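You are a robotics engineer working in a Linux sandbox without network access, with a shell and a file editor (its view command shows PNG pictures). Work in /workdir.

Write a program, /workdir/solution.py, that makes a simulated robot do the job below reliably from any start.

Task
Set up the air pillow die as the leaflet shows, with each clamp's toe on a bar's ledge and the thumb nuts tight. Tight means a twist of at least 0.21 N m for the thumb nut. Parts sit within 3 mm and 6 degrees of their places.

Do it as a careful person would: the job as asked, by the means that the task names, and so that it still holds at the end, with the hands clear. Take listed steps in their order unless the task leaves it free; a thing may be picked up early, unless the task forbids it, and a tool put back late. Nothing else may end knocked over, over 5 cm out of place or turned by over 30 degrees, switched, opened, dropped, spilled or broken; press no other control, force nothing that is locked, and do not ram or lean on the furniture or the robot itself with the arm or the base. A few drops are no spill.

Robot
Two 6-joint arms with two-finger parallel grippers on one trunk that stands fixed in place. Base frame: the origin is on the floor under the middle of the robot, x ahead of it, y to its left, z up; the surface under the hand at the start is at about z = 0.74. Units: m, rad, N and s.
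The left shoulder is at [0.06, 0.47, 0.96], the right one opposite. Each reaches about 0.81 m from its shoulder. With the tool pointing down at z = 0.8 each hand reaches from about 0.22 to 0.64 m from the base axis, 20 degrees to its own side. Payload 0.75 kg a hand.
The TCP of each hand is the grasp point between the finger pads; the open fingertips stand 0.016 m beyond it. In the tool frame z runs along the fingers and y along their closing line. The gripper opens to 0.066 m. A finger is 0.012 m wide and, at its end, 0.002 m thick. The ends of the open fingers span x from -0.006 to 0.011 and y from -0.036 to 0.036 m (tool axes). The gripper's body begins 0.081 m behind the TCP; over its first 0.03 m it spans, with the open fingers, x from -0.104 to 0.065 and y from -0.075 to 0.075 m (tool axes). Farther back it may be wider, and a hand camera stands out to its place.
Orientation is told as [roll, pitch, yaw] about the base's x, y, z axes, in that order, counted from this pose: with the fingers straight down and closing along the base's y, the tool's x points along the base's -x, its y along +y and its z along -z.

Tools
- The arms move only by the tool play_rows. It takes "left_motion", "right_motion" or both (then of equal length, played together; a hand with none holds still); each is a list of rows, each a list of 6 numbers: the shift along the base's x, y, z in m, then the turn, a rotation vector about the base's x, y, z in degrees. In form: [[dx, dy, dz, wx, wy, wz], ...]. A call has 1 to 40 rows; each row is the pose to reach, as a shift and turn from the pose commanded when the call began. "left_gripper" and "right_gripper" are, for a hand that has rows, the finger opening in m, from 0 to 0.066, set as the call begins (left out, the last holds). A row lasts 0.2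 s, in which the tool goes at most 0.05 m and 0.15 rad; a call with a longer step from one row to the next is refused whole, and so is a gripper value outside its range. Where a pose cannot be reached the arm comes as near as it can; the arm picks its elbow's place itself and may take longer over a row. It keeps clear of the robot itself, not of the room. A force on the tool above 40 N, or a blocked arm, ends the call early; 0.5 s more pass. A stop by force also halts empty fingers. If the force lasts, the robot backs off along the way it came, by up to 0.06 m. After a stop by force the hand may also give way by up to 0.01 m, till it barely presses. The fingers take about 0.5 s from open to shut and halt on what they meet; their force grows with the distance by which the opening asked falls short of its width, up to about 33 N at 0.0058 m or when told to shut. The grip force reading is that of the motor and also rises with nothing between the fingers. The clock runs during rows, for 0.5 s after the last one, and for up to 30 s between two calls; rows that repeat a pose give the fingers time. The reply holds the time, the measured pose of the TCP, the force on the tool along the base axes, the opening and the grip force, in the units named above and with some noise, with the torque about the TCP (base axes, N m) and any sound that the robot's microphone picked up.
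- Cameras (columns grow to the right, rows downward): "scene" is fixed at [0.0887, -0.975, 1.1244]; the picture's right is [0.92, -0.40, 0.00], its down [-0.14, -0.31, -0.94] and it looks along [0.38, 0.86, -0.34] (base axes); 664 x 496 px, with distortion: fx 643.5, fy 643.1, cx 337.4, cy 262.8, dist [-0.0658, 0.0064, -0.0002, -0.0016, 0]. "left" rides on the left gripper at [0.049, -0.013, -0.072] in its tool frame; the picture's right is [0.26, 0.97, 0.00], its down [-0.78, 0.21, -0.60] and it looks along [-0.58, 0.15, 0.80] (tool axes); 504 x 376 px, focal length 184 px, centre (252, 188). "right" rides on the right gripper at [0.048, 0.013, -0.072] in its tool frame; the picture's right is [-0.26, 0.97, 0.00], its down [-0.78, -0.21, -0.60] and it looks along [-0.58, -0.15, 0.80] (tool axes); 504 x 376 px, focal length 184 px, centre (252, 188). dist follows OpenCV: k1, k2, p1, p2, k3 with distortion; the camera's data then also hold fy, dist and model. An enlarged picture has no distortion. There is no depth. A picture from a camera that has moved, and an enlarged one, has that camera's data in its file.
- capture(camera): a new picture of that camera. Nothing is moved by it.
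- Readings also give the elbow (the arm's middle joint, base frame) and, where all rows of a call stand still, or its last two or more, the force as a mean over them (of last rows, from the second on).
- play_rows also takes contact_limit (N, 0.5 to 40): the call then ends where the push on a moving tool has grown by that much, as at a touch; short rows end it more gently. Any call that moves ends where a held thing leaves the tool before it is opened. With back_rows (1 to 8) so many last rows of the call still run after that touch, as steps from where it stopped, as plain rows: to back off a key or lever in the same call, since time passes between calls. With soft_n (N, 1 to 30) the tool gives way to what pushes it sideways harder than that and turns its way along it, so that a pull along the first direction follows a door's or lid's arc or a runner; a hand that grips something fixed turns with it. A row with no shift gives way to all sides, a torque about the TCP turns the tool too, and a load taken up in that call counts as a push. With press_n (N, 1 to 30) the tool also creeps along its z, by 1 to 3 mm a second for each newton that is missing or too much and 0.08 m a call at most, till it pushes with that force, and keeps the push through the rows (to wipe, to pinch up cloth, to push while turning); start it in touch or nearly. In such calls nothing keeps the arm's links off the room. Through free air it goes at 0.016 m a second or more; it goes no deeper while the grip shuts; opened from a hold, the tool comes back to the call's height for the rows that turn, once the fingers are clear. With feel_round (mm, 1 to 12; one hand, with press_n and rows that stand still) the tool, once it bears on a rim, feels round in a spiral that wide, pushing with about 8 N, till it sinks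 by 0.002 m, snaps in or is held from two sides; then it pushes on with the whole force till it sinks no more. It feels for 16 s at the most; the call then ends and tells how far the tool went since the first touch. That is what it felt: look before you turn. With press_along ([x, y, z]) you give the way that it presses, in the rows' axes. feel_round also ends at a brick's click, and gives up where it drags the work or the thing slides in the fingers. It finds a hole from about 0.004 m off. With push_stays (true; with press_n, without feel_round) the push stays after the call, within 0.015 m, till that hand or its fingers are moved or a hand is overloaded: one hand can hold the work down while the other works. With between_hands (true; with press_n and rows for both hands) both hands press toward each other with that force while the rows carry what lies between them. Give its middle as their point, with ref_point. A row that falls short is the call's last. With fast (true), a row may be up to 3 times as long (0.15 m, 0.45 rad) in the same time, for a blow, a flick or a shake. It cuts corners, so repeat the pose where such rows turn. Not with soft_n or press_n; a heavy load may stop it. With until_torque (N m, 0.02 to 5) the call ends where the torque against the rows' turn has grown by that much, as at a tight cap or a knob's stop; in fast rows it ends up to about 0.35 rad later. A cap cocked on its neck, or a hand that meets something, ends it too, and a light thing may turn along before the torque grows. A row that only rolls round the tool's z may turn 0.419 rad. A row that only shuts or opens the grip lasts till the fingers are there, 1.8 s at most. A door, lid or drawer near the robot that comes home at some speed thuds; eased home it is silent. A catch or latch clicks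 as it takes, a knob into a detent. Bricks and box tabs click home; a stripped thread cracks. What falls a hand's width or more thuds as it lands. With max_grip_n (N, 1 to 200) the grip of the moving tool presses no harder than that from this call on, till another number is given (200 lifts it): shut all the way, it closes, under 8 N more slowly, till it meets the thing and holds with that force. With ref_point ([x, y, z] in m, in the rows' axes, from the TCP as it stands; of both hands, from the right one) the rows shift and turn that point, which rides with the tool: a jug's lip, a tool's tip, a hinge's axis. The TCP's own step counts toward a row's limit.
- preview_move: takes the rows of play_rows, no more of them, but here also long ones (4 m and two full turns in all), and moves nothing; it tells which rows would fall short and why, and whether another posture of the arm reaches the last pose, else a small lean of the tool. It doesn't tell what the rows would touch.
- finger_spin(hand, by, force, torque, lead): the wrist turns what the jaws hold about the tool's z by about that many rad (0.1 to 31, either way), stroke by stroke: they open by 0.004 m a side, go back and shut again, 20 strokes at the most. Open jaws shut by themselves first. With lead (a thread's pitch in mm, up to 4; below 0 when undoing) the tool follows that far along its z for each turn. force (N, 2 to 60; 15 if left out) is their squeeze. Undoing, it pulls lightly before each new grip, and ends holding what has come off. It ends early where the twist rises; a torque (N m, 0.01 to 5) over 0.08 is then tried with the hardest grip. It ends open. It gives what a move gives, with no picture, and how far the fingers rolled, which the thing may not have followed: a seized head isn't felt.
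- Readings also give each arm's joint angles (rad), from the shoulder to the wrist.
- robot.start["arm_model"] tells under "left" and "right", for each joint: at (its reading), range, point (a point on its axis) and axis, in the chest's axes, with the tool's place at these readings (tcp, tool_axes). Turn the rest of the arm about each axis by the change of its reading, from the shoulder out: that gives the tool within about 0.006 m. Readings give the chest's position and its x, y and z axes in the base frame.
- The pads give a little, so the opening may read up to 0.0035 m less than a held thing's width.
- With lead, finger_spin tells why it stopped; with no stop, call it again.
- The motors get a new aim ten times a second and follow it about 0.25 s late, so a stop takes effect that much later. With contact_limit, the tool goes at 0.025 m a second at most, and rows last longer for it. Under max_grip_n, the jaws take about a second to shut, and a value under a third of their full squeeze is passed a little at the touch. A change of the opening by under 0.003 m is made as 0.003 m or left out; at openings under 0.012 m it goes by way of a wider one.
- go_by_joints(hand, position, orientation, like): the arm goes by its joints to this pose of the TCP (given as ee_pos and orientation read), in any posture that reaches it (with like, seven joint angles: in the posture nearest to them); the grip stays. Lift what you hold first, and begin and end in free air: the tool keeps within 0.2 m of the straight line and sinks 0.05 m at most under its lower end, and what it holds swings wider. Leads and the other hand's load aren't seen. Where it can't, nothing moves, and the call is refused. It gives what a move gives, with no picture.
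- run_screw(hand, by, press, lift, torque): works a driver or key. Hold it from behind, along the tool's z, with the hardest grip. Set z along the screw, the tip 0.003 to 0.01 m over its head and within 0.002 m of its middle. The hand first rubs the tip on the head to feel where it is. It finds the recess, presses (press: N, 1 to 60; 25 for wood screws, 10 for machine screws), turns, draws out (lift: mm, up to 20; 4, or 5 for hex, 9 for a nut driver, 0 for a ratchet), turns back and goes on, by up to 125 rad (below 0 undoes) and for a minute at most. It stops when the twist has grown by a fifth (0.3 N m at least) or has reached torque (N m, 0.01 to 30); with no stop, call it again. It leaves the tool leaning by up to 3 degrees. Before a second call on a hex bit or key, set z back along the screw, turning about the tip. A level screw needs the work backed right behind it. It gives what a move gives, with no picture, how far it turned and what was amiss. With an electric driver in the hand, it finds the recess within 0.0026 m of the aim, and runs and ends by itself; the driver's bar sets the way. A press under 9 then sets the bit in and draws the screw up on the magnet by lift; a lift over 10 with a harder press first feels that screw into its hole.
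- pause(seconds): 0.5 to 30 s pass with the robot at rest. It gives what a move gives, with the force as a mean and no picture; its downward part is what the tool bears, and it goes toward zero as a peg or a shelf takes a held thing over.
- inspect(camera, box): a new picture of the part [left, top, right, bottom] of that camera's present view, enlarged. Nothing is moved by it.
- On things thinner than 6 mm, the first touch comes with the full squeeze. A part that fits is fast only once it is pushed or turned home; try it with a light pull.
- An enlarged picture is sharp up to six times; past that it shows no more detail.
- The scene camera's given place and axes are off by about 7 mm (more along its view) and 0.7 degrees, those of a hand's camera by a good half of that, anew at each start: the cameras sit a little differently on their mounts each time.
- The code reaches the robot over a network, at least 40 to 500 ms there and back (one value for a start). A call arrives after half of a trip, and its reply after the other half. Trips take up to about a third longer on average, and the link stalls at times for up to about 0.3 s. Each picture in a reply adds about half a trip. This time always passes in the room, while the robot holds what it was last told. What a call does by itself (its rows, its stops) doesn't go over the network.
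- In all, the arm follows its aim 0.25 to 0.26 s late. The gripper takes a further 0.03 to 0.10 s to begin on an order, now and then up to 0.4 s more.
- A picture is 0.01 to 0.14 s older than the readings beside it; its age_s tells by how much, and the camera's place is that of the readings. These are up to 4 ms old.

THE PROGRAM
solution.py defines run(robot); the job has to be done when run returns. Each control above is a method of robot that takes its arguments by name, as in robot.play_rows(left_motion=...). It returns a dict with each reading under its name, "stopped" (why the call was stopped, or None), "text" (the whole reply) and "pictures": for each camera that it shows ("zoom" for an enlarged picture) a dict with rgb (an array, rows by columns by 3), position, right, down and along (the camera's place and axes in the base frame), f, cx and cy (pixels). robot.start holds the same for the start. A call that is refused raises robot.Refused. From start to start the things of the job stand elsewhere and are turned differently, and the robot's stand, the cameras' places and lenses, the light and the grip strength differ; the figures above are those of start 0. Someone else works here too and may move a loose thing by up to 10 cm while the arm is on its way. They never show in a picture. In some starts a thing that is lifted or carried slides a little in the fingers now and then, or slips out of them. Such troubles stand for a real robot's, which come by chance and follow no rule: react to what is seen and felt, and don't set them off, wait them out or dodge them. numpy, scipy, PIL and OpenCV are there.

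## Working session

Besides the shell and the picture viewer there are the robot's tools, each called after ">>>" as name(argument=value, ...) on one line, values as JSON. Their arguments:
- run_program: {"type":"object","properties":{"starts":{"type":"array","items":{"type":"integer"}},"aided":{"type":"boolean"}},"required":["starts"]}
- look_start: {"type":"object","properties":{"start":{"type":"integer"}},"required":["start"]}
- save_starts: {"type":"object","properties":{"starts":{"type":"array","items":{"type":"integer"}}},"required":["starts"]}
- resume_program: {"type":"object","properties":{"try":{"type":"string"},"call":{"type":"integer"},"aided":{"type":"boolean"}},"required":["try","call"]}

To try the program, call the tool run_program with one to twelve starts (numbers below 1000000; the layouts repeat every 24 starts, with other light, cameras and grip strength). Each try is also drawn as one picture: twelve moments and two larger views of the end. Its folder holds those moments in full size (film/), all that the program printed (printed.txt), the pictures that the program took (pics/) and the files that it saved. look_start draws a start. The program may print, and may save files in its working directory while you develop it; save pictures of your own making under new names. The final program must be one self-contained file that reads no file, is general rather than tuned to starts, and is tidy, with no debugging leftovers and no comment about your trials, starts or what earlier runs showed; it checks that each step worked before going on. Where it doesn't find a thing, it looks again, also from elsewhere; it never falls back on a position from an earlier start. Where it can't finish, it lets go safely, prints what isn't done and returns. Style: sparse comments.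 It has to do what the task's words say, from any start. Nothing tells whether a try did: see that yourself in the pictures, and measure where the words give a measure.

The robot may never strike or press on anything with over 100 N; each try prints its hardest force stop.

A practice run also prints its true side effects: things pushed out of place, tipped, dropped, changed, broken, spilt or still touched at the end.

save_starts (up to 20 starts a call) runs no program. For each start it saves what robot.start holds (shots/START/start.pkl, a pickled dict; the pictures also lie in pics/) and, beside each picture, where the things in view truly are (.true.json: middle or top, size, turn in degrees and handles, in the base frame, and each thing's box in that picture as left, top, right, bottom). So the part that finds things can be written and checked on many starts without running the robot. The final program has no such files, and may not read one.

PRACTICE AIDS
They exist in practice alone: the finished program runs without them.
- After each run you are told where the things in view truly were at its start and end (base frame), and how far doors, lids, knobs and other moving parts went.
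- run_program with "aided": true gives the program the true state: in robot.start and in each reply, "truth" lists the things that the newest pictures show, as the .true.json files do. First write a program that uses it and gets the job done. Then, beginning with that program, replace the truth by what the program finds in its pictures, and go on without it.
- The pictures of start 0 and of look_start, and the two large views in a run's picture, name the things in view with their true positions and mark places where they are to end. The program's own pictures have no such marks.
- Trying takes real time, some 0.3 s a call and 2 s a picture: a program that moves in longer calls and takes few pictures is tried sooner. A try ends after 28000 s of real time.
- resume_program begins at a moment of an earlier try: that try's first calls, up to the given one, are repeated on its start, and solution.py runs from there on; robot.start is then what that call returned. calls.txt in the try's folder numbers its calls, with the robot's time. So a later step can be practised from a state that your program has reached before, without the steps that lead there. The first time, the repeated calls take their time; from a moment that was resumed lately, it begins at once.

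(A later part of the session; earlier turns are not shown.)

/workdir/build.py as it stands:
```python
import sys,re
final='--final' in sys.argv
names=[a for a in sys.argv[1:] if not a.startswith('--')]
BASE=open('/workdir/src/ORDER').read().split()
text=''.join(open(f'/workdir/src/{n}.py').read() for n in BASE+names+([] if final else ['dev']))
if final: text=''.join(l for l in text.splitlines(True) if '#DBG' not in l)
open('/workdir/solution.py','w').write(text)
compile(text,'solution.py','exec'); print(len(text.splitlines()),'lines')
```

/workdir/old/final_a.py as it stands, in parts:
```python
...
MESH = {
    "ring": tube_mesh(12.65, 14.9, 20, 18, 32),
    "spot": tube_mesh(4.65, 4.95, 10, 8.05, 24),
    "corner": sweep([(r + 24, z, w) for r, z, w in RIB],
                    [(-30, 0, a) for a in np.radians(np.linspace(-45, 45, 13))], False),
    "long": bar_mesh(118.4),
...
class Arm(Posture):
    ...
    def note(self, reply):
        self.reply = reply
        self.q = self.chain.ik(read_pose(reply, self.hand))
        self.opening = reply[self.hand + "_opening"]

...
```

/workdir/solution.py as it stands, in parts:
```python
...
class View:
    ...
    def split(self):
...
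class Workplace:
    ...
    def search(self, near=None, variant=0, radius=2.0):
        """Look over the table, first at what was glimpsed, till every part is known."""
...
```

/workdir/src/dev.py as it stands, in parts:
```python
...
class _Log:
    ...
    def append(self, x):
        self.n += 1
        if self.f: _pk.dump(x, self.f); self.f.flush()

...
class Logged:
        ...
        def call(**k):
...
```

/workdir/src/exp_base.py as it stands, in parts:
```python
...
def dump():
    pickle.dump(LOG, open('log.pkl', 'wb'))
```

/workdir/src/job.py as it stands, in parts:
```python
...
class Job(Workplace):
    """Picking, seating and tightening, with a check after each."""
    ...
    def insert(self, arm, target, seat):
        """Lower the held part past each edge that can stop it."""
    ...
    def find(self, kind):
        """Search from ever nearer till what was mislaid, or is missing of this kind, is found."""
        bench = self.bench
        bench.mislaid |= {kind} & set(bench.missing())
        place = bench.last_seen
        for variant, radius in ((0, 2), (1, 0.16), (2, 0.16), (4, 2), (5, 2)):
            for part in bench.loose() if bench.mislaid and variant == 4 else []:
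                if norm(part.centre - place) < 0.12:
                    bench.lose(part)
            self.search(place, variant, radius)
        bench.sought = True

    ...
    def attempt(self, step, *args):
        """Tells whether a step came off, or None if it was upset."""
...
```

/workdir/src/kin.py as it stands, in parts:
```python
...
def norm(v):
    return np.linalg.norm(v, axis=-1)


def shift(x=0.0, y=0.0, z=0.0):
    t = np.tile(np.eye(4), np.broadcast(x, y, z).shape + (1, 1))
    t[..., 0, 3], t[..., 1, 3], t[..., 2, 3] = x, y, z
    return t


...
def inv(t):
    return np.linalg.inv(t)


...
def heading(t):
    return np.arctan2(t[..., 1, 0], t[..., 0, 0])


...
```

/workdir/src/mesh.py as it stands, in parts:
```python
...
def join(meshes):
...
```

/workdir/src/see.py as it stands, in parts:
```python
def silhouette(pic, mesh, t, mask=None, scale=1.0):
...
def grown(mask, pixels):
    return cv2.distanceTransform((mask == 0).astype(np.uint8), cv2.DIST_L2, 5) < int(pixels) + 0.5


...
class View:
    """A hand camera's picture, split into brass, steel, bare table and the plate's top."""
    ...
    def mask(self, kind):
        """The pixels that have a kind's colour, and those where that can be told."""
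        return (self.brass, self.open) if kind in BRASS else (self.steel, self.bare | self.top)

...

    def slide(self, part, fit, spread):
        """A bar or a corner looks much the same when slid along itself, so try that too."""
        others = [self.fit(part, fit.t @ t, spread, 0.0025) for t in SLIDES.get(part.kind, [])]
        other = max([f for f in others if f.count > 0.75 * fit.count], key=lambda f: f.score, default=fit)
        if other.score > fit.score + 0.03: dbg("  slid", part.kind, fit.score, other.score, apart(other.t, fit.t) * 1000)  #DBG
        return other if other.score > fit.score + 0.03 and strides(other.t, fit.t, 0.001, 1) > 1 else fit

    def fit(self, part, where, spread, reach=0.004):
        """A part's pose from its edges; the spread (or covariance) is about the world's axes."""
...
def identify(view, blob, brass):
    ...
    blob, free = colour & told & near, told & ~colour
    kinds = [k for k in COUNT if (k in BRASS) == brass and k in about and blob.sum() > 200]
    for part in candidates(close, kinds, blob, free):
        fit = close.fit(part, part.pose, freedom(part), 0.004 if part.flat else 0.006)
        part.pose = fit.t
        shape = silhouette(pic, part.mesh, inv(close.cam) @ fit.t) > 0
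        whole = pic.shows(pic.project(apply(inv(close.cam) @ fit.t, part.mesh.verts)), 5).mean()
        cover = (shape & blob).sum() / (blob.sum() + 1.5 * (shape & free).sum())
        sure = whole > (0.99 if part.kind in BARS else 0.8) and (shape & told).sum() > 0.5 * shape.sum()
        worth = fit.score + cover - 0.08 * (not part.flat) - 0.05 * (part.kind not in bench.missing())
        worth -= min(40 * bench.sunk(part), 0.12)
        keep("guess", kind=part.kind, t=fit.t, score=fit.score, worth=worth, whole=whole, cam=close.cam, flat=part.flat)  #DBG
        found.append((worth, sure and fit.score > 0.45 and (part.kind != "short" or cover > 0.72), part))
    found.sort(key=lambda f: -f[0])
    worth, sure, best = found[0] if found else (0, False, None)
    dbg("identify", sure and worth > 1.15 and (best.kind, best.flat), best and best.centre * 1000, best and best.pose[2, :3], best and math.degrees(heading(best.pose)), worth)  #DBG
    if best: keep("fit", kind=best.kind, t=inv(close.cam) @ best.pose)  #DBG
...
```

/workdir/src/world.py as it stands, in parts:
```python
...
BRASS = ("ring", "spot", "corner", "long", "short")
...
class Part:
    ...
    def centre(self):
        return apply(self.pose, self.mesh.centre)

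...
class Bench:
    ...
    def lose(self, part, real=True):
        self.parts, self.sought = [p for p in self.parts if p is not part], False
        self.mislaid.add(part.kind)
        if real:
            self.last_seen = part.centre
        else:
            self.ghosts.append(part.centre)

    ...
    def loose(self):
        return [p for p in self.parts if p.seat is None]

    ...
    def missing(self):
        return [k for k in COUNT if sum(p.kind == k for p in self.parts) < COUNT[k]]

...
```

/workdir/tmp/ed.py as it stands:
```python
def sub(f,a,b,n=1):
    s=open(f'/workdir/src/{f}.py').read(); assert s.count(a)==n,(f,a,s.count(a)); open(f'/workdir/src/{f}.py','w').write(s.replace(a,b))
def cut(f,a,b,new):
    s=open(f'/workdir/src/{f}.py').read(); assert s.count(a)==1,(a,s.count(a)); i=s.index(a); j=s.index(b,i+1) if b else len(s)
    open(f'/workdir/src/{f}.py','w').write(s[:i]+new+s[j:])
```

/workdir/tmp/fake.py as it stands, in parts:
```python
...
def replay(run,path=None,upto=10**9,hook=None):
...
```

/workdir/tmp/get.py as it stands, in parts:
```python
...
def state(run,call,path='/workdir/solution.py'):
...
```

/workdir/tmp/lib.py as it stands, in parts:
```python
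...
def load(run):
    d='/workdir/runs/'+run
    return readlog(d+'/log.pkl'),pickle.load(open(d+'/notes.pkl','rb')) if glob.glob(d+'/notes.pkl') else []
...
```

View /workdir/tmp/a.png

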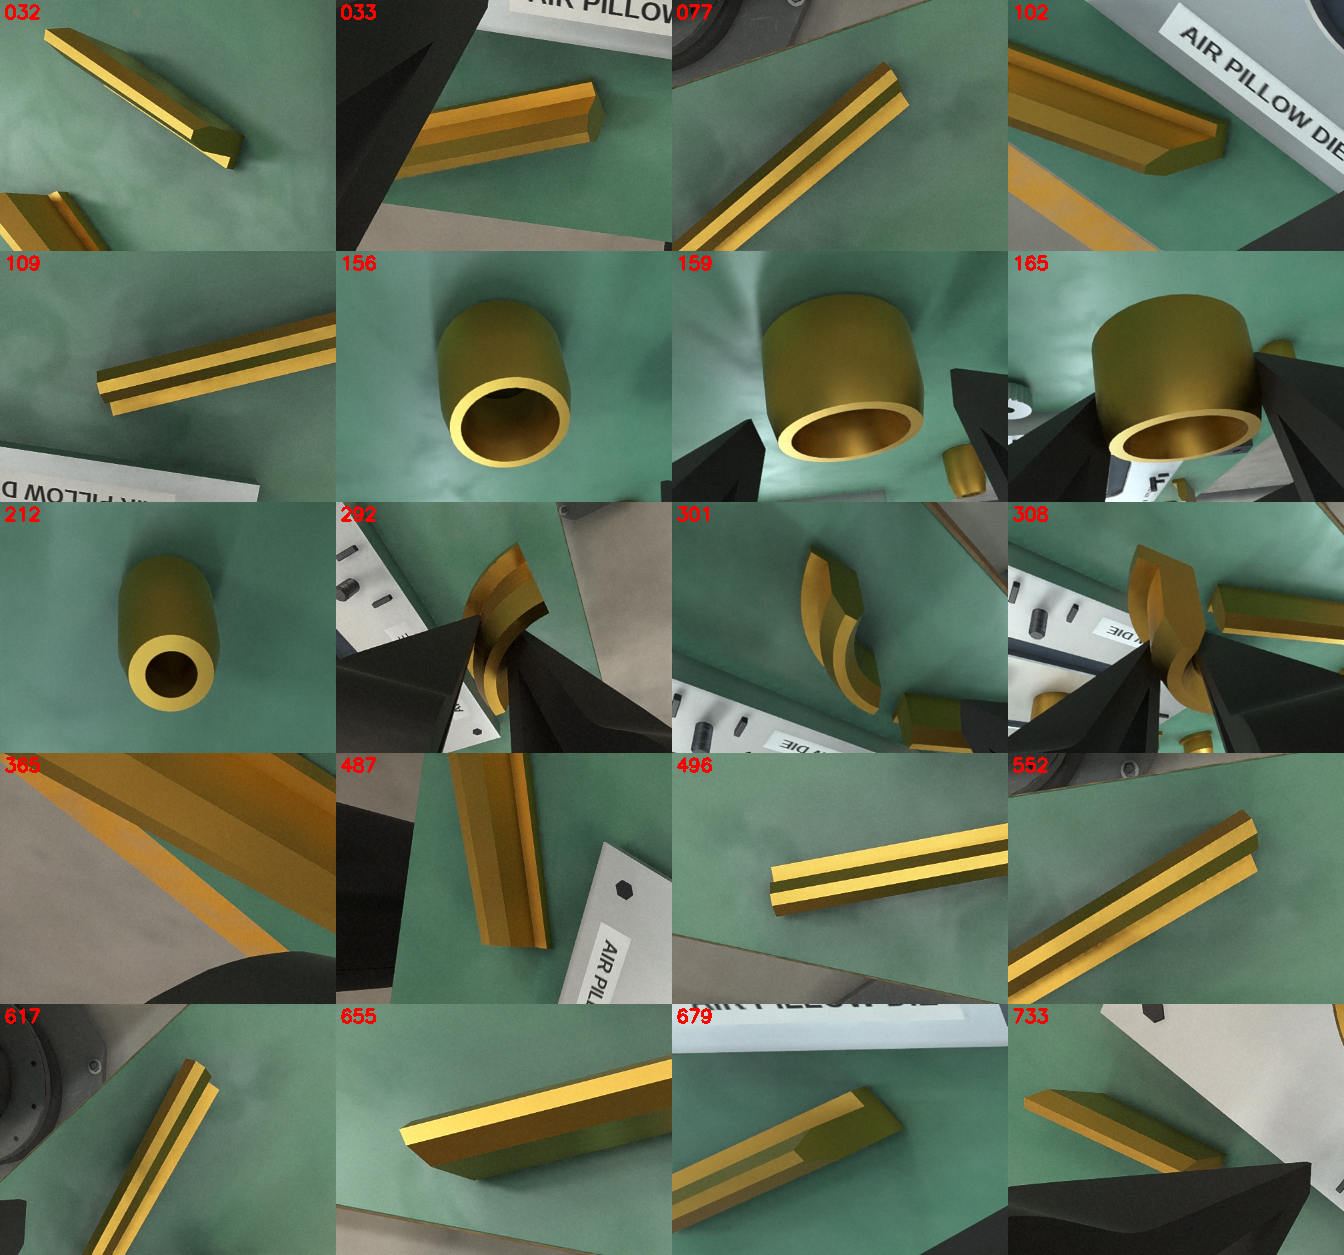

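```bash
cd /workdir && cat > src/e19.py <<'EOF'


def run(robot):
    job = Job(robot)
    job.attempt(job.begin)
    for p in job.bench.parts:
        print(p.kind, (p.centre * 1000).round(), round(math.degrees(heading(p.pose))))
EOF
python build.py job e19; grep -n "DBG" src/see.py src/world.py src/move.py | cut -c1-260
```

```text
2412 lines
src/see.py:93:        if other.score > fit.score + 0.03: dbg("  slid", part.kind, fit.score, other.score, apart(other.t, fit.t) * 1000)  #DBG
src/see.py:185:        keep("guess", kind=part.kind, t=fit.t, score=fit.score, worth=worth, whole=whole, cam=close.cam, flat=part.flat)  #DBG
src/see.py:189:    dbg("identify", sure and worth > 1.15 and (best.kind, best.flat), best and best.centre * 1000, best and best.pose[2, :3], best and math.degrees(heading(best.pose)), worth)  #DBG
src/see.py:190:    if best: keep("fit", kind=best.kind, t=inv(close.cam) @ best.pose)  #DBG
src/see.py:212:            dbg("gone", part.kind, part.centre * 1000, colour[seen].mean())  #DBG
src/see.py:256:    keep("plate", hand=arm.hand, q=arm.q, fit=fit, cam=cam, good=good, load=arm.load, tcp=apply(inv(fit.t), arm.tool[:3, 3]) - arm.pose[:3, 3])  #DBG
src/see.py:257:    if not good and fit.count > 70: dbg("plate?", fit.score, fit.count, miss * 1000)  #DBG
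src/see.py:269:    dbg("fingers", arm.hand, fit.score, apart(fit.t, arm.tool, pivot) * 1000)  #DBG
src/move.py:28:        dbg("scene", plate.score, self.bench.base[:3, 3] * -1000, self.bench.leaflet[:3, 3] * 1000)  #DBG
src/move.py:77:        if best[0] < enough: dbg("travel room", best[0] * 1000, enough * 1000)  #DBG
src/move.py:126:                dbg("cal", arm.hand, view.plate, arm.q)  #DBG
src/move.py:131:                    dbg("leaflet", fit.score, fit.count, apart(fit.t, self.bench.leaflet) * 1000)  #DBG
src/move.py:134:        dbg("params", arm.params * 1000)  #DBG
src/move.py:171:                keep("fit", kind=part.kind, t=inv(view.cam) @ part.pose)  #DBG
src/move.py:173:        if results: dbg("sized", part.kind, part.flat, part.centre * 1000, part.pose[2, :3], evidence.argmax(), score[evidence.argmax()], [(round(evidence[k]), int(rivals[k][1]), np.round(rivals[k][0][2, :3], 1).tolist()) for k in np.argsort(-e
src/move.py:201:            dbg("search", self.active.hand, point * 1000, len(bench.leads), self.unseen.sum(), bench.missing())  #DBG
```

>>> resume_program(try="045_start176", call=0)

```text
refused: call: 1 to 823 in that try
```

>>> save_starts(starts=[176])

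```text
shots/176: start.pkl, pics/000_scene.true.json, pics/000_right.true.json, pics/000_left.true.json
```

```bash
cd /workdir && cat > tmp/snap0.py <<'EOF'
"""snap0.py START -> src/state.py : the program's state before its first call."""
import sys,io,pickle,zlib,base64,importlib.util,types
spec=importlib.util.spec_from_file_location('sol','/workdir/old/final_a.py' if len(sys.argv)<3 else sys.argv[2]); m=importlib.util.module_from_spec(spec); spec.loader.exec_module(m); sys.modules['sol']=m
robot=types.SimpleNamespace(start=pickle.load(open(f'/workdir/shots/{sys.argv[1]}/start.pkl','rb')))
w=m.Job(robot)
for a in w.arms: a.reply={k:v for k,v in a.reply.items() if k!='pictures'}
class P(pickle.Pickler):
    def persistent_id(self,o):
        if o is robot: return 'robot'
        if type(o).__name__=='Mesh': return next(k for k,v in m.MESH.items() if v is o)
b=io.BytesIO(); P(b).dump(w)
open('/workdir/src/state.py','w').write('''

def restore(robot):
    import pickle, zlib, base64, io
    class U(pickle.Unpickler):
        def persistent_load(self, i): return robot if i == 'robot' else MESH[i]
        def find_class(self, mod, name): return globals()[name] if mod == 'sol' else super().find_class(mod, name)
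    w = U(io.BytesIO(zlib.decompress(base64.b85decode(%r)))).load()
    return w
''' % base64.b85encode(zlib.compress(b.getvalue())).decode())
EOF
python tmp/snap0.py 176 && cat > src/e19.py <<'EOF'


def run(robot):
    job = restore(robot)
    for arm in job.arms: arm.note(robot.start)
    job.attempt(job.begin)
    for p in job.bench.parts:
        print(p.kind, (p.centre * 1000).round(), round(math.degrees(heading(p.pose))))
EOF
python build.py job state e19
```

```text
2422 lines
```

>>> resume_program(try="045_start176", call=1)

```text
start 176: the program ran to its end; ended at 162 s after 97 calls; force stops 0; side effects: none; picture: runs/047_start176/film.png
truly, at the start (base frame, m): corner electrode middle [0.622, 0.353, 0.756], turned 178.0 degrees; corner electrode middle [0.535, 0.304, 0.756], turned -151.0 degrees; corner electrode middle [0.5, 0.38, 0.756], turned -37.0 degrees; corner electrode middle [0.348, 0.476, 0.756], turned -169.0 degrees; long bar electrode middle [0.34, 0.341, 0.756], turned -153.0 degrees; toe clamp middle [0.544, -0.442, 0.745], turned -77.0 degrees; short bar electrode middle [0.442, 0.293, 0.756], turned 63.0 degrees; toe clamp middle [0.296, -0.006, 0.745], turned 97.0 degrees; long bar electrode middle [0.297, 0.191, 0.756], turned -69.0 degrees; toe clamp middle [0.583, -0.246, 0.745], turned -8.0 degrees; short bar electrode middle [0.564, 0.243, 0.756], turned 14.0 degrees; toe clamp middle [0.536, -0.321, 0.745], turned 46.0 degrees; valve ring electrode middle [0.41, -0.272, 0.753], turned 38.0 degrees; spot electrode middle [0.501, -0.222, 0.753], turned -168.0 degrees; spot electrode middle [0.324, -0.18, 0.753], turned -133.0 degrees; thumb nut middle [0.34, -0.289, 0.747], turned -10.0 degrees
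truly, at the end (base frame, m): corner electrode middle [0.622, 0.353, 0.756], turned 178.0 degrees; corner electrode middle [0.535, 0.304, 0.756], turned -151.0 degrees; corner electrode middle [0.5, 0.38, 0.756], turned -37.0 degrees; corner electrode middle [0.348, 0.476, 0.756], turned -169.0 degrees; long bar electrode middle [0.34, 0.341, 0.756], turned -153.0 degrees; toe clamp middle [0.544, -0.442, 0.745], turned -77.0 degrees; short bar electrode middle [0.442, 0.293, 0.756], turned 63.0 degrees; toe clamp middle [0.296, -0.006, 0.745], turned 97.0 degrees; long bar electrode middle [0.297, 0.191, 0.756], turned -69.0 degrees; toe clamp middle [0.583, -0.246, 0.745], turned -8.0 degrees; short bar electrode middle [0.564, 0.243, 0.756], turned 14.0 degrees; toe clamp middle [0.536, -0.321, 0.745], turned 46.0 degrees; valve ring electrode middle [0.41, -0.272, 0.753], turned 38.0 degrees; spot electrode middle [0.501, -0.222, 0.753], turned -168.0 degrees; spot electrode middle [0.324, -0.18, 0.753], turned -133.0 degrees; thumb nut middle [0.34, -0.289, 0.747], turned -10.0 degrees
spot [-146. -231.   -3.] 0
clamp [ 113. -295.  -11.] 82
clamp [-174.  -56.  -11.] -173
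corner [ 65. 255.  -0.] -106
corner [153. 304.  -1.] -136
corner [ 30. 329.  -0.] 8
nut [  10. -191.   -9.] 0
spot [  31. -273.   -3.] 0
ring [ -60. -323.   -3.] 0
clamp [  66. -372.  -11.] 135
long [-131.  291.   -1.] -63
corner [-123.  427.   -0.] -124
short [-184.  169.   -0.] 21
short [-28. 243.   0.] 153
nut [-130. -339.   -9.] 0
nut [ -63. -475.   -9.] 0
nut [ -43. -417.   -9.] 0
clamp [  75. -492.  -11.] 13
calls 98 real 132 cpu 17 MB 162
```

```bash
cd /workdir && grep "identify\|search\|gone" runs/047_start176/dbg.txt | sed 's/  */ /g' | cut -c1-150 | head -60
```

```text
[12] identify ('spot', True) [-146.43 -230.58 -3.12] [-0. -0. 1.] -0.0 1.53
[13] identify ('clamp', True) [ 112.98 -295.02 -11.27] [-0. 0. 1.] 82.38 1.76
[14] identify ('clamp', True) [-174.11 -55.87 -10.88] [ 0. -0. 1.] -172.79 1.73
[15] identify False [-215.03 -305.67 -11.01] [-0. -0. 1.] -179.7 0.36
[18] identify False [-172.62 141.23 -0.3 ] [-0. 0. 1.] 21.05 1.74
[19] identify False [-27.83 242.78 -0.37] [ 0. -0. 1.] 153.29 1.44
[20] identify ('corner', True) [ 65.14 254.95 -0.4 ] [-0.01 0. 1. ] -105.56 1.74
[21] identify ('corner', True) [153.1 303.98 -0.64] [-0.01 -0. 1. ] -136.45 1.76
[22] identify ('corner', True) [ 29.76 329.32 -0.16] [0. 0. 1.] 7.87 1.71
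[25] identify False [-28.1 243.82 -0.06] [ 0.01 -0. 1. ] 153.22 1.45
[26] identify ('short', True) [-162.69 114.03 -0.37] [-0. 0. 1.] 21.02 1.57
[39] identify ('short', True) [ 94.87 194.29 -0.94] [ 0.01 -0. 1. ] 103.9 1.66
[42] identify ('nut', True) [ 10.18 -190.84 -8.92] [-0. 0. 1.] -0.0 1.58
[45] identify ('spot', True) [ 31.4 -272.5 -3.4] [ 0. -0. 1.] 0.0 1.66
[46] identify ('ring', True) [ -59.88 -323.33 -3.47] [-0. -0. 1.] -0.0 1.78
[47] identify ('clamp', True) [ 66.3 -371.53 -11. ] [-0. 0. 1.] 135.45 1.68
[50] identify ('short', True) [-26.24 250.89 1.71] [-0.01 -0.01 1. ] 152.89 1.24
[54] identify ('long', True) [-130.75 291.17 -0.61] [-0.01 0. 1. ] -62.89 1.78
[55] identify ('short', True) [ 94.08 193.7 -0.07] [ 0. -0. 1.] 104.12 1.85
[56] identify ('corner', True) [-122.58 426.59 -0.35] [-0. -0. 1.] -123.77 1.68
[56] search left [ 89.02 191.47 -6. ] 9 209 ['long', 'clamp', 'nut']
[59] identify ('short', True) [-183.65 169.43 -0.22] [-0.01 0. 1. ] 21.0 1.69
[60] identify ('short', True) [-28.12 242.54 0.14] [ 0. -0. 1.] 153.27 1.84
[60] search left [-37.69 213.4 -6. ] 5 165 ['long', 'clamp', 'nut']
[64] identify ('nut', True) [-130.23 -338.68 -8.95] [ 0. -0. 1.] -0.0 1.75
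[65] identify ('nut', True) [ -63.44 -474.68 -8.9 ] [ 0. -0. 1.] -0.0 1.49
[66] identify False None None None 0
[66] search right [-191.17 -299.46 -6. ] 5 131 ['long', 'clamp', 'nut']
[69] identify ('nut', True) [ -43.14 -417.05 -8.69] [0. 0. 1.] 0.0 1.74
[70] identify ('clamp', True) [ 74.58 -492.29 -10.96] [-0. -0. 1.] 12.79 1.73
[70] search right [ -46.23 -422.17 -6. ] 3 80 ['long']
[72] search right [ 175.86 -347.93 -6. ] 2 66 ['long']
[76] identify False [ 94.34 193.25 -0.18] [ 0.01 -0. 1. ] 104.01 1.53
[76] search left [ 90. 60. -16.] 1 62 ['long']
[78] search left [290. 300. -16.] 0 61 ['long']
[81] identify False [-131.36 724.06 0. ] [ 0. -0. 1.] -159.54 0.47
[81] search left [290. 580. -16.] 1 47 ['long']
[83] search left [-117.12 704.95 -6. ] 1 43 ['long']
[85] search left [ 90. 660. -16.] 1 39 ['long']
[87] search left [-230.39 604.25 -6. ] 1 39 ['long']
[90] identify False [-167.3 722.32 -0. ] [-0. -0. 1.] -139.48 0.45
[90] search left [250. 660. -16.] 1 38 ['long']
[93] search right [ 50. -540. -16.] 0 27 ['long']
[95] search right [ 50. -660. -16.] 0 22 ['long']
[97] search right [-190. -580. -16.] 0 21 ['long']
```

```bash
cd /workdir && cat > tmp/ends.py <<'EOF'
import sys,io,contextlib,glob,re
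sys.path.insert(0,'/workdir/tmp')
from fake import *
for run in sys.argv[1:]:
    res=[]
    def hook(m):
        last=[]
        init=m.View.__init__
        def wrapped(self,*a,**k): init(self,*a,**k); last[:]=[self]
        m.View.__init__=wrapped
        ident=m.identify
        def identify(view,blob,brass):
            p=ident(view,blob,brass)
            if p and p.kind=='short':
                v=last[0]; t=m.inv(v.cam)@p.pose; own=m.grown(m.silhouette(v.pic,p.mesh,t),2); fr=[]
                for s in(1,-1):
                    b=(m.silhouette(v.pic,p.mesh,t@m.shift(y=0.012*s))>0)&~own
                    fr.append('%.2f(%d)'%((b&v.open&~v.brass).sum()/(b.sum()+30),b.sum()))
                res.append('[%d %d] '%tuple(p.centre[:2]*1000)+' '.join(fr))
            return p
        m.identify=identify
    with contextlib.redirect_stdout(io.StringIO()): replay(run,upto=100,hook=hook)
    print(run,' | '.join(res),flush=True)
EOF
(python tmp/ends.py 047_start176 038_start159 038_start160 038_start161 038_start162 038_start163 038_start164 > tmp/s1.txt 2>&1 &
python tmp/ends.py 038_start165 038_start166 038_start167 038_start168 038_start169 038_start170 > tmp/s2.txt 2>&1; wait); cat tmp/s1.txt tmp/s2.txt
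```

```text
047_start176 [-162 114] 0.02(3871) 0.99(3974) | [94 194] 0.99(4969) 0.99(3680) | [-26 250] 0.99(3632) 0.98(1789) | [94 193] 0.99(3730) 0.99(2963) | [-183 169] 0.99(3381) 0.02(4888) | [-28 242] 0.99(3261) 0.99(2378)
038_start159 [-174 63] 0.99(5149) 0.99(4190) | [150 401] 0.99(3595) 0.99(4107)
038_start160 [18 216] 0.99(2097) 0.97(1398) | [27 426] 0.99(2891) 0.98(1968)
038_start161 [-68 194] 0.99(2624) 0.99(2753) | [-150 187] 0.99(2848) 0.99(1986)
038_start162 [94 214] 0.99(2616) 0.99(3345) | [-198 343] 0.99(2041) 0.99(2392)
038_start163 [-95 386] 0.99(2449) 0.98(1969) | [147 239] 0.99(3688) 0.99(3014)
038_start164 [161 164] 0.99(2701) 0.99(2810) | [32 311] 0.99(2908) 0.99(2013)
038_start165 [65 295] 0.98(1489) 0.99(1995) | [-61 232] 0.02(2815) 0.99(4496) | [-121 229] 0.99(3168) 0.04(2203) | [-60 231] 0.02(3589) 0.99(2676) | [232 433] 0.99(3365) 0.99(4017) | [64 296] 0.99(5054) 0.99(5052)
038_start166 [-19 269] 0.99(3156) 0.99(3315) | [-16 479] 0.99(2943) 0.99(2875)
038_start167 [-38 225] 0.99(2352) 0.98(1761) | [94 247] 0.99(2428) 0.99(2202)
038_start168 [-174 3] 0.99(3522) 0.99(3042) | [83 385] 0.97(1143) 0.98(1684)
038_start169 [-153 64] 0.00(2292) 0.99(3014) | [-77 307] 0.99(2812) 0.99(2289) | [-192 18] 0.99(1999) 0.04(2537) | [-153 63] 0.01(4004) 0.99(3055) | [-106 207] 0.99(2405) 0.99(2931) | [-78 308] 0.99(2180) 0.99(2087) | [-106 207] 0.99(4395) 0.99(4396) | [-77 306] 0.99(3493) 0.99(3308)
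038_start170 [-174 25] 0.99(2270) 0.98(1918) | [24 283] 0.99(2087) 0.98(1493)
```

```bash
cd /workdir/tmp && python - <<'EOF'
from ed import *
sub('see','''    def slide(self, part, fit, spread):''','''    def ends_show(self, bar):
        """Whether something other than brass shows past both ends of a bar."""
        t = inv(self.cam) @ bar.pose
        own = grown(silhouette(self.pic, bar.mesh, t), 2)
        beyond = [(silhouette(self.pic, bar.mesh, t @ shift(y=y)) > 0) & ~own for y in (0.012, -0.012)]
        return all((mask & self.open & ~self.brass).sum() > 0.6 * mask.sum() + 20 for mask in beyond)

    def slide(self, part, fit, spread):''')
s=open('/workdir/src/see.py').read()
i=s.index('        sure = whole >'); print(s[i:i+1100])
EOF
```

```text
        sure = whole > (0.99 if part.kind in BARS else 0.8) and (shape & told).sum() > 0.5 * shape.sum()
        worth = fit.score + cover - 0.08 * (not part.flat) - 0.05 * (part.kind not in bench.missing())
        worth -= min(40 * bench.sunk(part), 0.12)
        keep("guess", kind=part.kind, t=fit.t, score=fit.score, worth=worth, whole=whole, cam=close.cam, flat=part.flat)  #DBG
        found.append((worth, sure and fit.score > 0.45 and (part.kind != "short" or cover > 0.72), part))
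    found.sort(key=lambda f: -f[0])
    worth, sure, best = found[0] if found else (0, False, None)
    dbg("identify", sure and worth > 1.15 and (best.kind, best.flat), best and best.centre * 1000, best and best.pose[2, :3], best and math.degrees(heading(best.pose)), worth)  #DBG
    if best: keep("fit", kind=best.kind, t=inv(close.cam) @ best.pose)  #DBG
    if sure and worth > 1.15 + 0.25 * any(norm(best.centre - place) < 0.015 for place in bench.ghosts):
        rivals = []
        for part in (p for w, _, p in found if p.kind == best.kind in bench.mislaid and w > worth - 0.45):
            rivals 
```

```bash
cd /workdir/tmp && python - <<'EOF'
from ed import *
sub('see','''        worth = fit.score + cover - 0.08''','''        if part.kind == "short":
            sure = sure and cover > 0.72 and ("long" not in about or close.ends_show(part))
        worth = fit.score + cover - 0.08''')
sub('see','''sure and fit.score > 0.45 and (part.kind != "short" or cover > 0.72), part))''','''sure and fit.score > 0.45, part))''')
sub('job','''            for part in bench.loose() if bench.mislaid and variant == 4 else []:
                if norm(part.centre - place) < 0.12:
                    bench.lose(part)
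''','''            # It may have been taken for another part: one near by, or one of its colour.
            colours = {k in BRASS for k in bench.mislaid}
            for part in bench.loose() if colours else []:
                if variant == 4 and norm(part.centre - place) < 0.12 or variant == 5 and (part.kind in BRASS) in colours:
                    bench.lose(part)
''')
EOF
cd /workdir && tail -2 runs/047_start176/calls.txt && python tmp/snap.py 047_start176 96 | tail -1 | cut -c1-500 && cat > src/e20.py <<'EOF'


def run(robot):
    job = restore(robot)
    for arm in job.arms: arm.note(robot.start)
    job.attempt(job.find, "long")
    for p in job.bench.parts:
        print(p.kind, (p.centre * 1000).round(), round(math.degrees(heading(p.pose))), p.flat)
    print(job.bench.missing(), job.bench.mislaid)
EOF
python build.py job state e20
```

```text
97 161.8 s play_rows
98 161.9 s capture
state at 96 [('spot', False), ('clamp', False), ('clamp', False), ('corner', False), ('corner', False), ('corner', False), ('nut', False), ('spot', False), ('ring', False), ('clamp', False), ('long', False), ('corner', False), ('short', False), ('short', False), ('nut', False), ('nut', False), ('nut', False), ('clamp', False)] right
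2434 lines
```

>>> resume_program(try="047_start176", call=97)

```text
start 176: the program ran to its end; ended at 1259 s after 513 calls; force stops 0; side effects: none; picture: runs/048_start176/film.png
truly, at the start (base frame, m): corner electrode middle [0.622, 0.353, 0.756], turned 178.0 degrees; corner electrode middle [0.535, 0.304, 0.756], turned -151.0 degrees; corner electrode middle [0.5, 0.38, 0.756], turned -37.0 degrees; corner electrode middle [0.348, 0.476, 0.756], turned -169.0 degrees; long bar electrode middle [0.34, 0.341, 0.756], turned -153.0 degrees; toe clamp middle [0.544, -0.442, 0.745], turned -77.0 degrees; short bar electrode middle [0.442, 0.293, 0.756], turned 63.0 degrees; toe clamp middle [0.296, -0.006, 0.745], turned 97.0 degrees; long bar electrode middle [0.297, 0.191, 0.756], turned -69.0 degrees; toe clamp middle [0.583, -0.246, 0.745], turned -8.0 degrees; short bar electrode middle [0.564, 0.243, 0.756], turned 14.0 degrees; toe clamp middle [0.536, -0.321, 0.745], turned 46.0 degrees; valve ring electrode middle [0.41, -0.272, 0.753], turned 38.0 degrees; spot electrode middle [0.501, -0.222, 0.753], turned -168.0 degrees; spot electrode middle [0.324, -0.18, 0.753], turned -133.0 degrees; thumb nut middle [0.34, -0.289, 0.747], turned -10.0 degrees
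truly, at the end (base frame, m): corner electrode middle [0.622, 0.353, 0.756], turned 178.0 degrees; corner electrode middle [0.535, 0.304, 0.756], turned -151.0 degrees; corner electrode middle [0.5, 0.38, 0.756], turned -37.0 degrees; corner electrode middle [0.348, 0.476, 0.756], turned -169.0 degrees; long bar electrode middle [0.34, 0.341, 0.756], turned -153.0 degrees; toe clamp middle [0.544, -0.442, 0.745], turned -77.0 degrees; short bar electrode middle [0.442, 0.293, 0.756], turned 63.0 degrees; toe clamp middle [0.296, -0.006, 0.745], turned 97.0 degrees; long bar electrode middle [0.297, 0.191, 0.756], turned -69.0 degrees; toe clamp middle [0.583, -0.246, 0.745], turned -8.0 degrees; short bar electrode middle [0.564, 0.243, 0.756], turned 14.0 degrees; toe clamp middle [0.536, -0.321, 0.745], turned 46.0 degrees; valve ring electrode middle [0.41, -0.272, 0.753], turned 38.0 degrees; spot electrode middle [0.501, -0.222, 0.753], turned -168.0 degrees; spot electrode middle [0.324, -0.18, 0.753], turned -133.0 degrees; thumb nut middle [0.34, -0.289, 0.747], turned -10.0 degrees
nut [  10. -191.   -9.] 0 True
short [ 95. 193.  -0.] 104 True
spot [-146. -229.   -4.] 0 True
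clamp [-174.  -56.  -11.] -173 True
spot [  31. -271.   -4.] 0 True
long [-174.  142.   -0.] 21 True
corner [ 65. 255.  -0.] -106 True
short [-27. 242.   0.] 153 True
ring [ -60. -321.   -3.] 0 True
clamp [ 113. -296.  -11.] 82 True
clamp [  66. -371.  -11.] 135 True
corner [153. 304.   0.] -137 True
long [-130.  291.   -0.] -63 True
corner [ 30. 329.   0.] 8 True
nut [-130. -339.   -8.] 0 True
nut [ -43. -417.   -9.] 0 True
nut [ -64. -475.   -8.] 0 True
clamp [  74. -492.  -11.] 12 True
corner [-122.  427.    0.] -124 True
[] set()
calls 514 real 1059 cpu 363 MB 158
```

```bash
cd /workdir && python - <<'EOF'
import glob,re,collections,numpy as np
C={"ring":1,"spot":2,"corner":4,"long":2,"short":2,"clamp":4,"nut":4}
n=0
for f in sorted(glob.glob('runs/0[23]*_start*/dbg.txt')):
    got=collections.defaultdict(list); began=False
    for l in open(f):
        if ' MOVE ' in l: break
        began|=' scene ' in l
        m=re.search(r"identify \('(\w+)', \w+\) \[([^\]]*)\]",l)
        if m:
            p=np.array(m[2].split(),float)
            if not any(np.linalg.norm(p-q)<12 for q in got[m[1]]): got[m[1]].append(p)
    if not began or not got: continue
    n+=1
    bad={k:len(got[k])-C[k] for k in C if len(got[k])!=C[k]}
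    if bad: print(f.split('/')[1],bad)
print(n)
EOF
python build.py job --final && python tmp/lint.py | grep -v "undefined top"; grep -c "dbg\|DBG\|pickle\|truth" solution.py; cp solution.py old/final_b.py; rm -rf old/src_final_b; cp -r src old/src_final_b; diff old/final_a.py solution.py
```

```text
032_start123 {'long': -1}
032_start126 {'long': -1}
032_start142 {'long': -1}
033_start149 {'long': -1}
033_start156 {'long': -1}
038_start165 {'short': 2}
038_start166 {'long': -1}
038_start169 {'long': -1, 'short': 2}
34
2290 lines
long lines []
comments 15
0
1016a1017,1023
>     def ends_show(self, bar):
>         """Whether something other than brass shows past both ends of a bar."""
>         t = inv(self.cam) @ bar.pose
>         own = grown(silhouette(self.pic, bar.mesh, t), 2)
>         beyond = [(silhouette(self.pic, bar.mesh, t @ shift(y=y)) > 0) & ~own for y in (0.012, -0.012)]
>         return all((mask & self.open & ~self.brass).sum() > 0.6 * mask.sum() + 20 for mask in beyond)
> 
1109a1117,1118
>         if part.kind == "short":
>             sure = sure and cover > 0.72 and ("long" not in about or close.ends_show(part))
1112c1121
<         found.append((worth, sure and fit.score > 0.45 and (part.kind != "short" or cover > 0.72), part))
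---
>         found.append((worth, sure and fit.score > 0.45, part))
2191,2192c2200,2203
<             for part in bench.loose() if bench.mislaid and variant == 4 else []:
<                 if norm(part.centre - place) < 0.12:
---
>             # It may have been taken for another part: one near by, or one of its colour.
>             colours = {k in BRASS for k in bench.mislaid}
>             for part in bench.loose() if colours else []:
>                 if variant == 4 and norm(part.centre - place) < 0.12 or variant == 5 and (part.kind in BRASS) in colours:
```

```bash
cd /workdir && cmp solution.py old/final_b.py && echo same && wc -l solution.py && ls runs | tail -15
```

```text
same
2290 solution.py
044_start163
045_start171
045_start172
045_start173
045_start174
045_start175
045_start176
045_start177
045_start178
045_start179
045_start180
045_start181
045_start182
047_start176
048_start176
```

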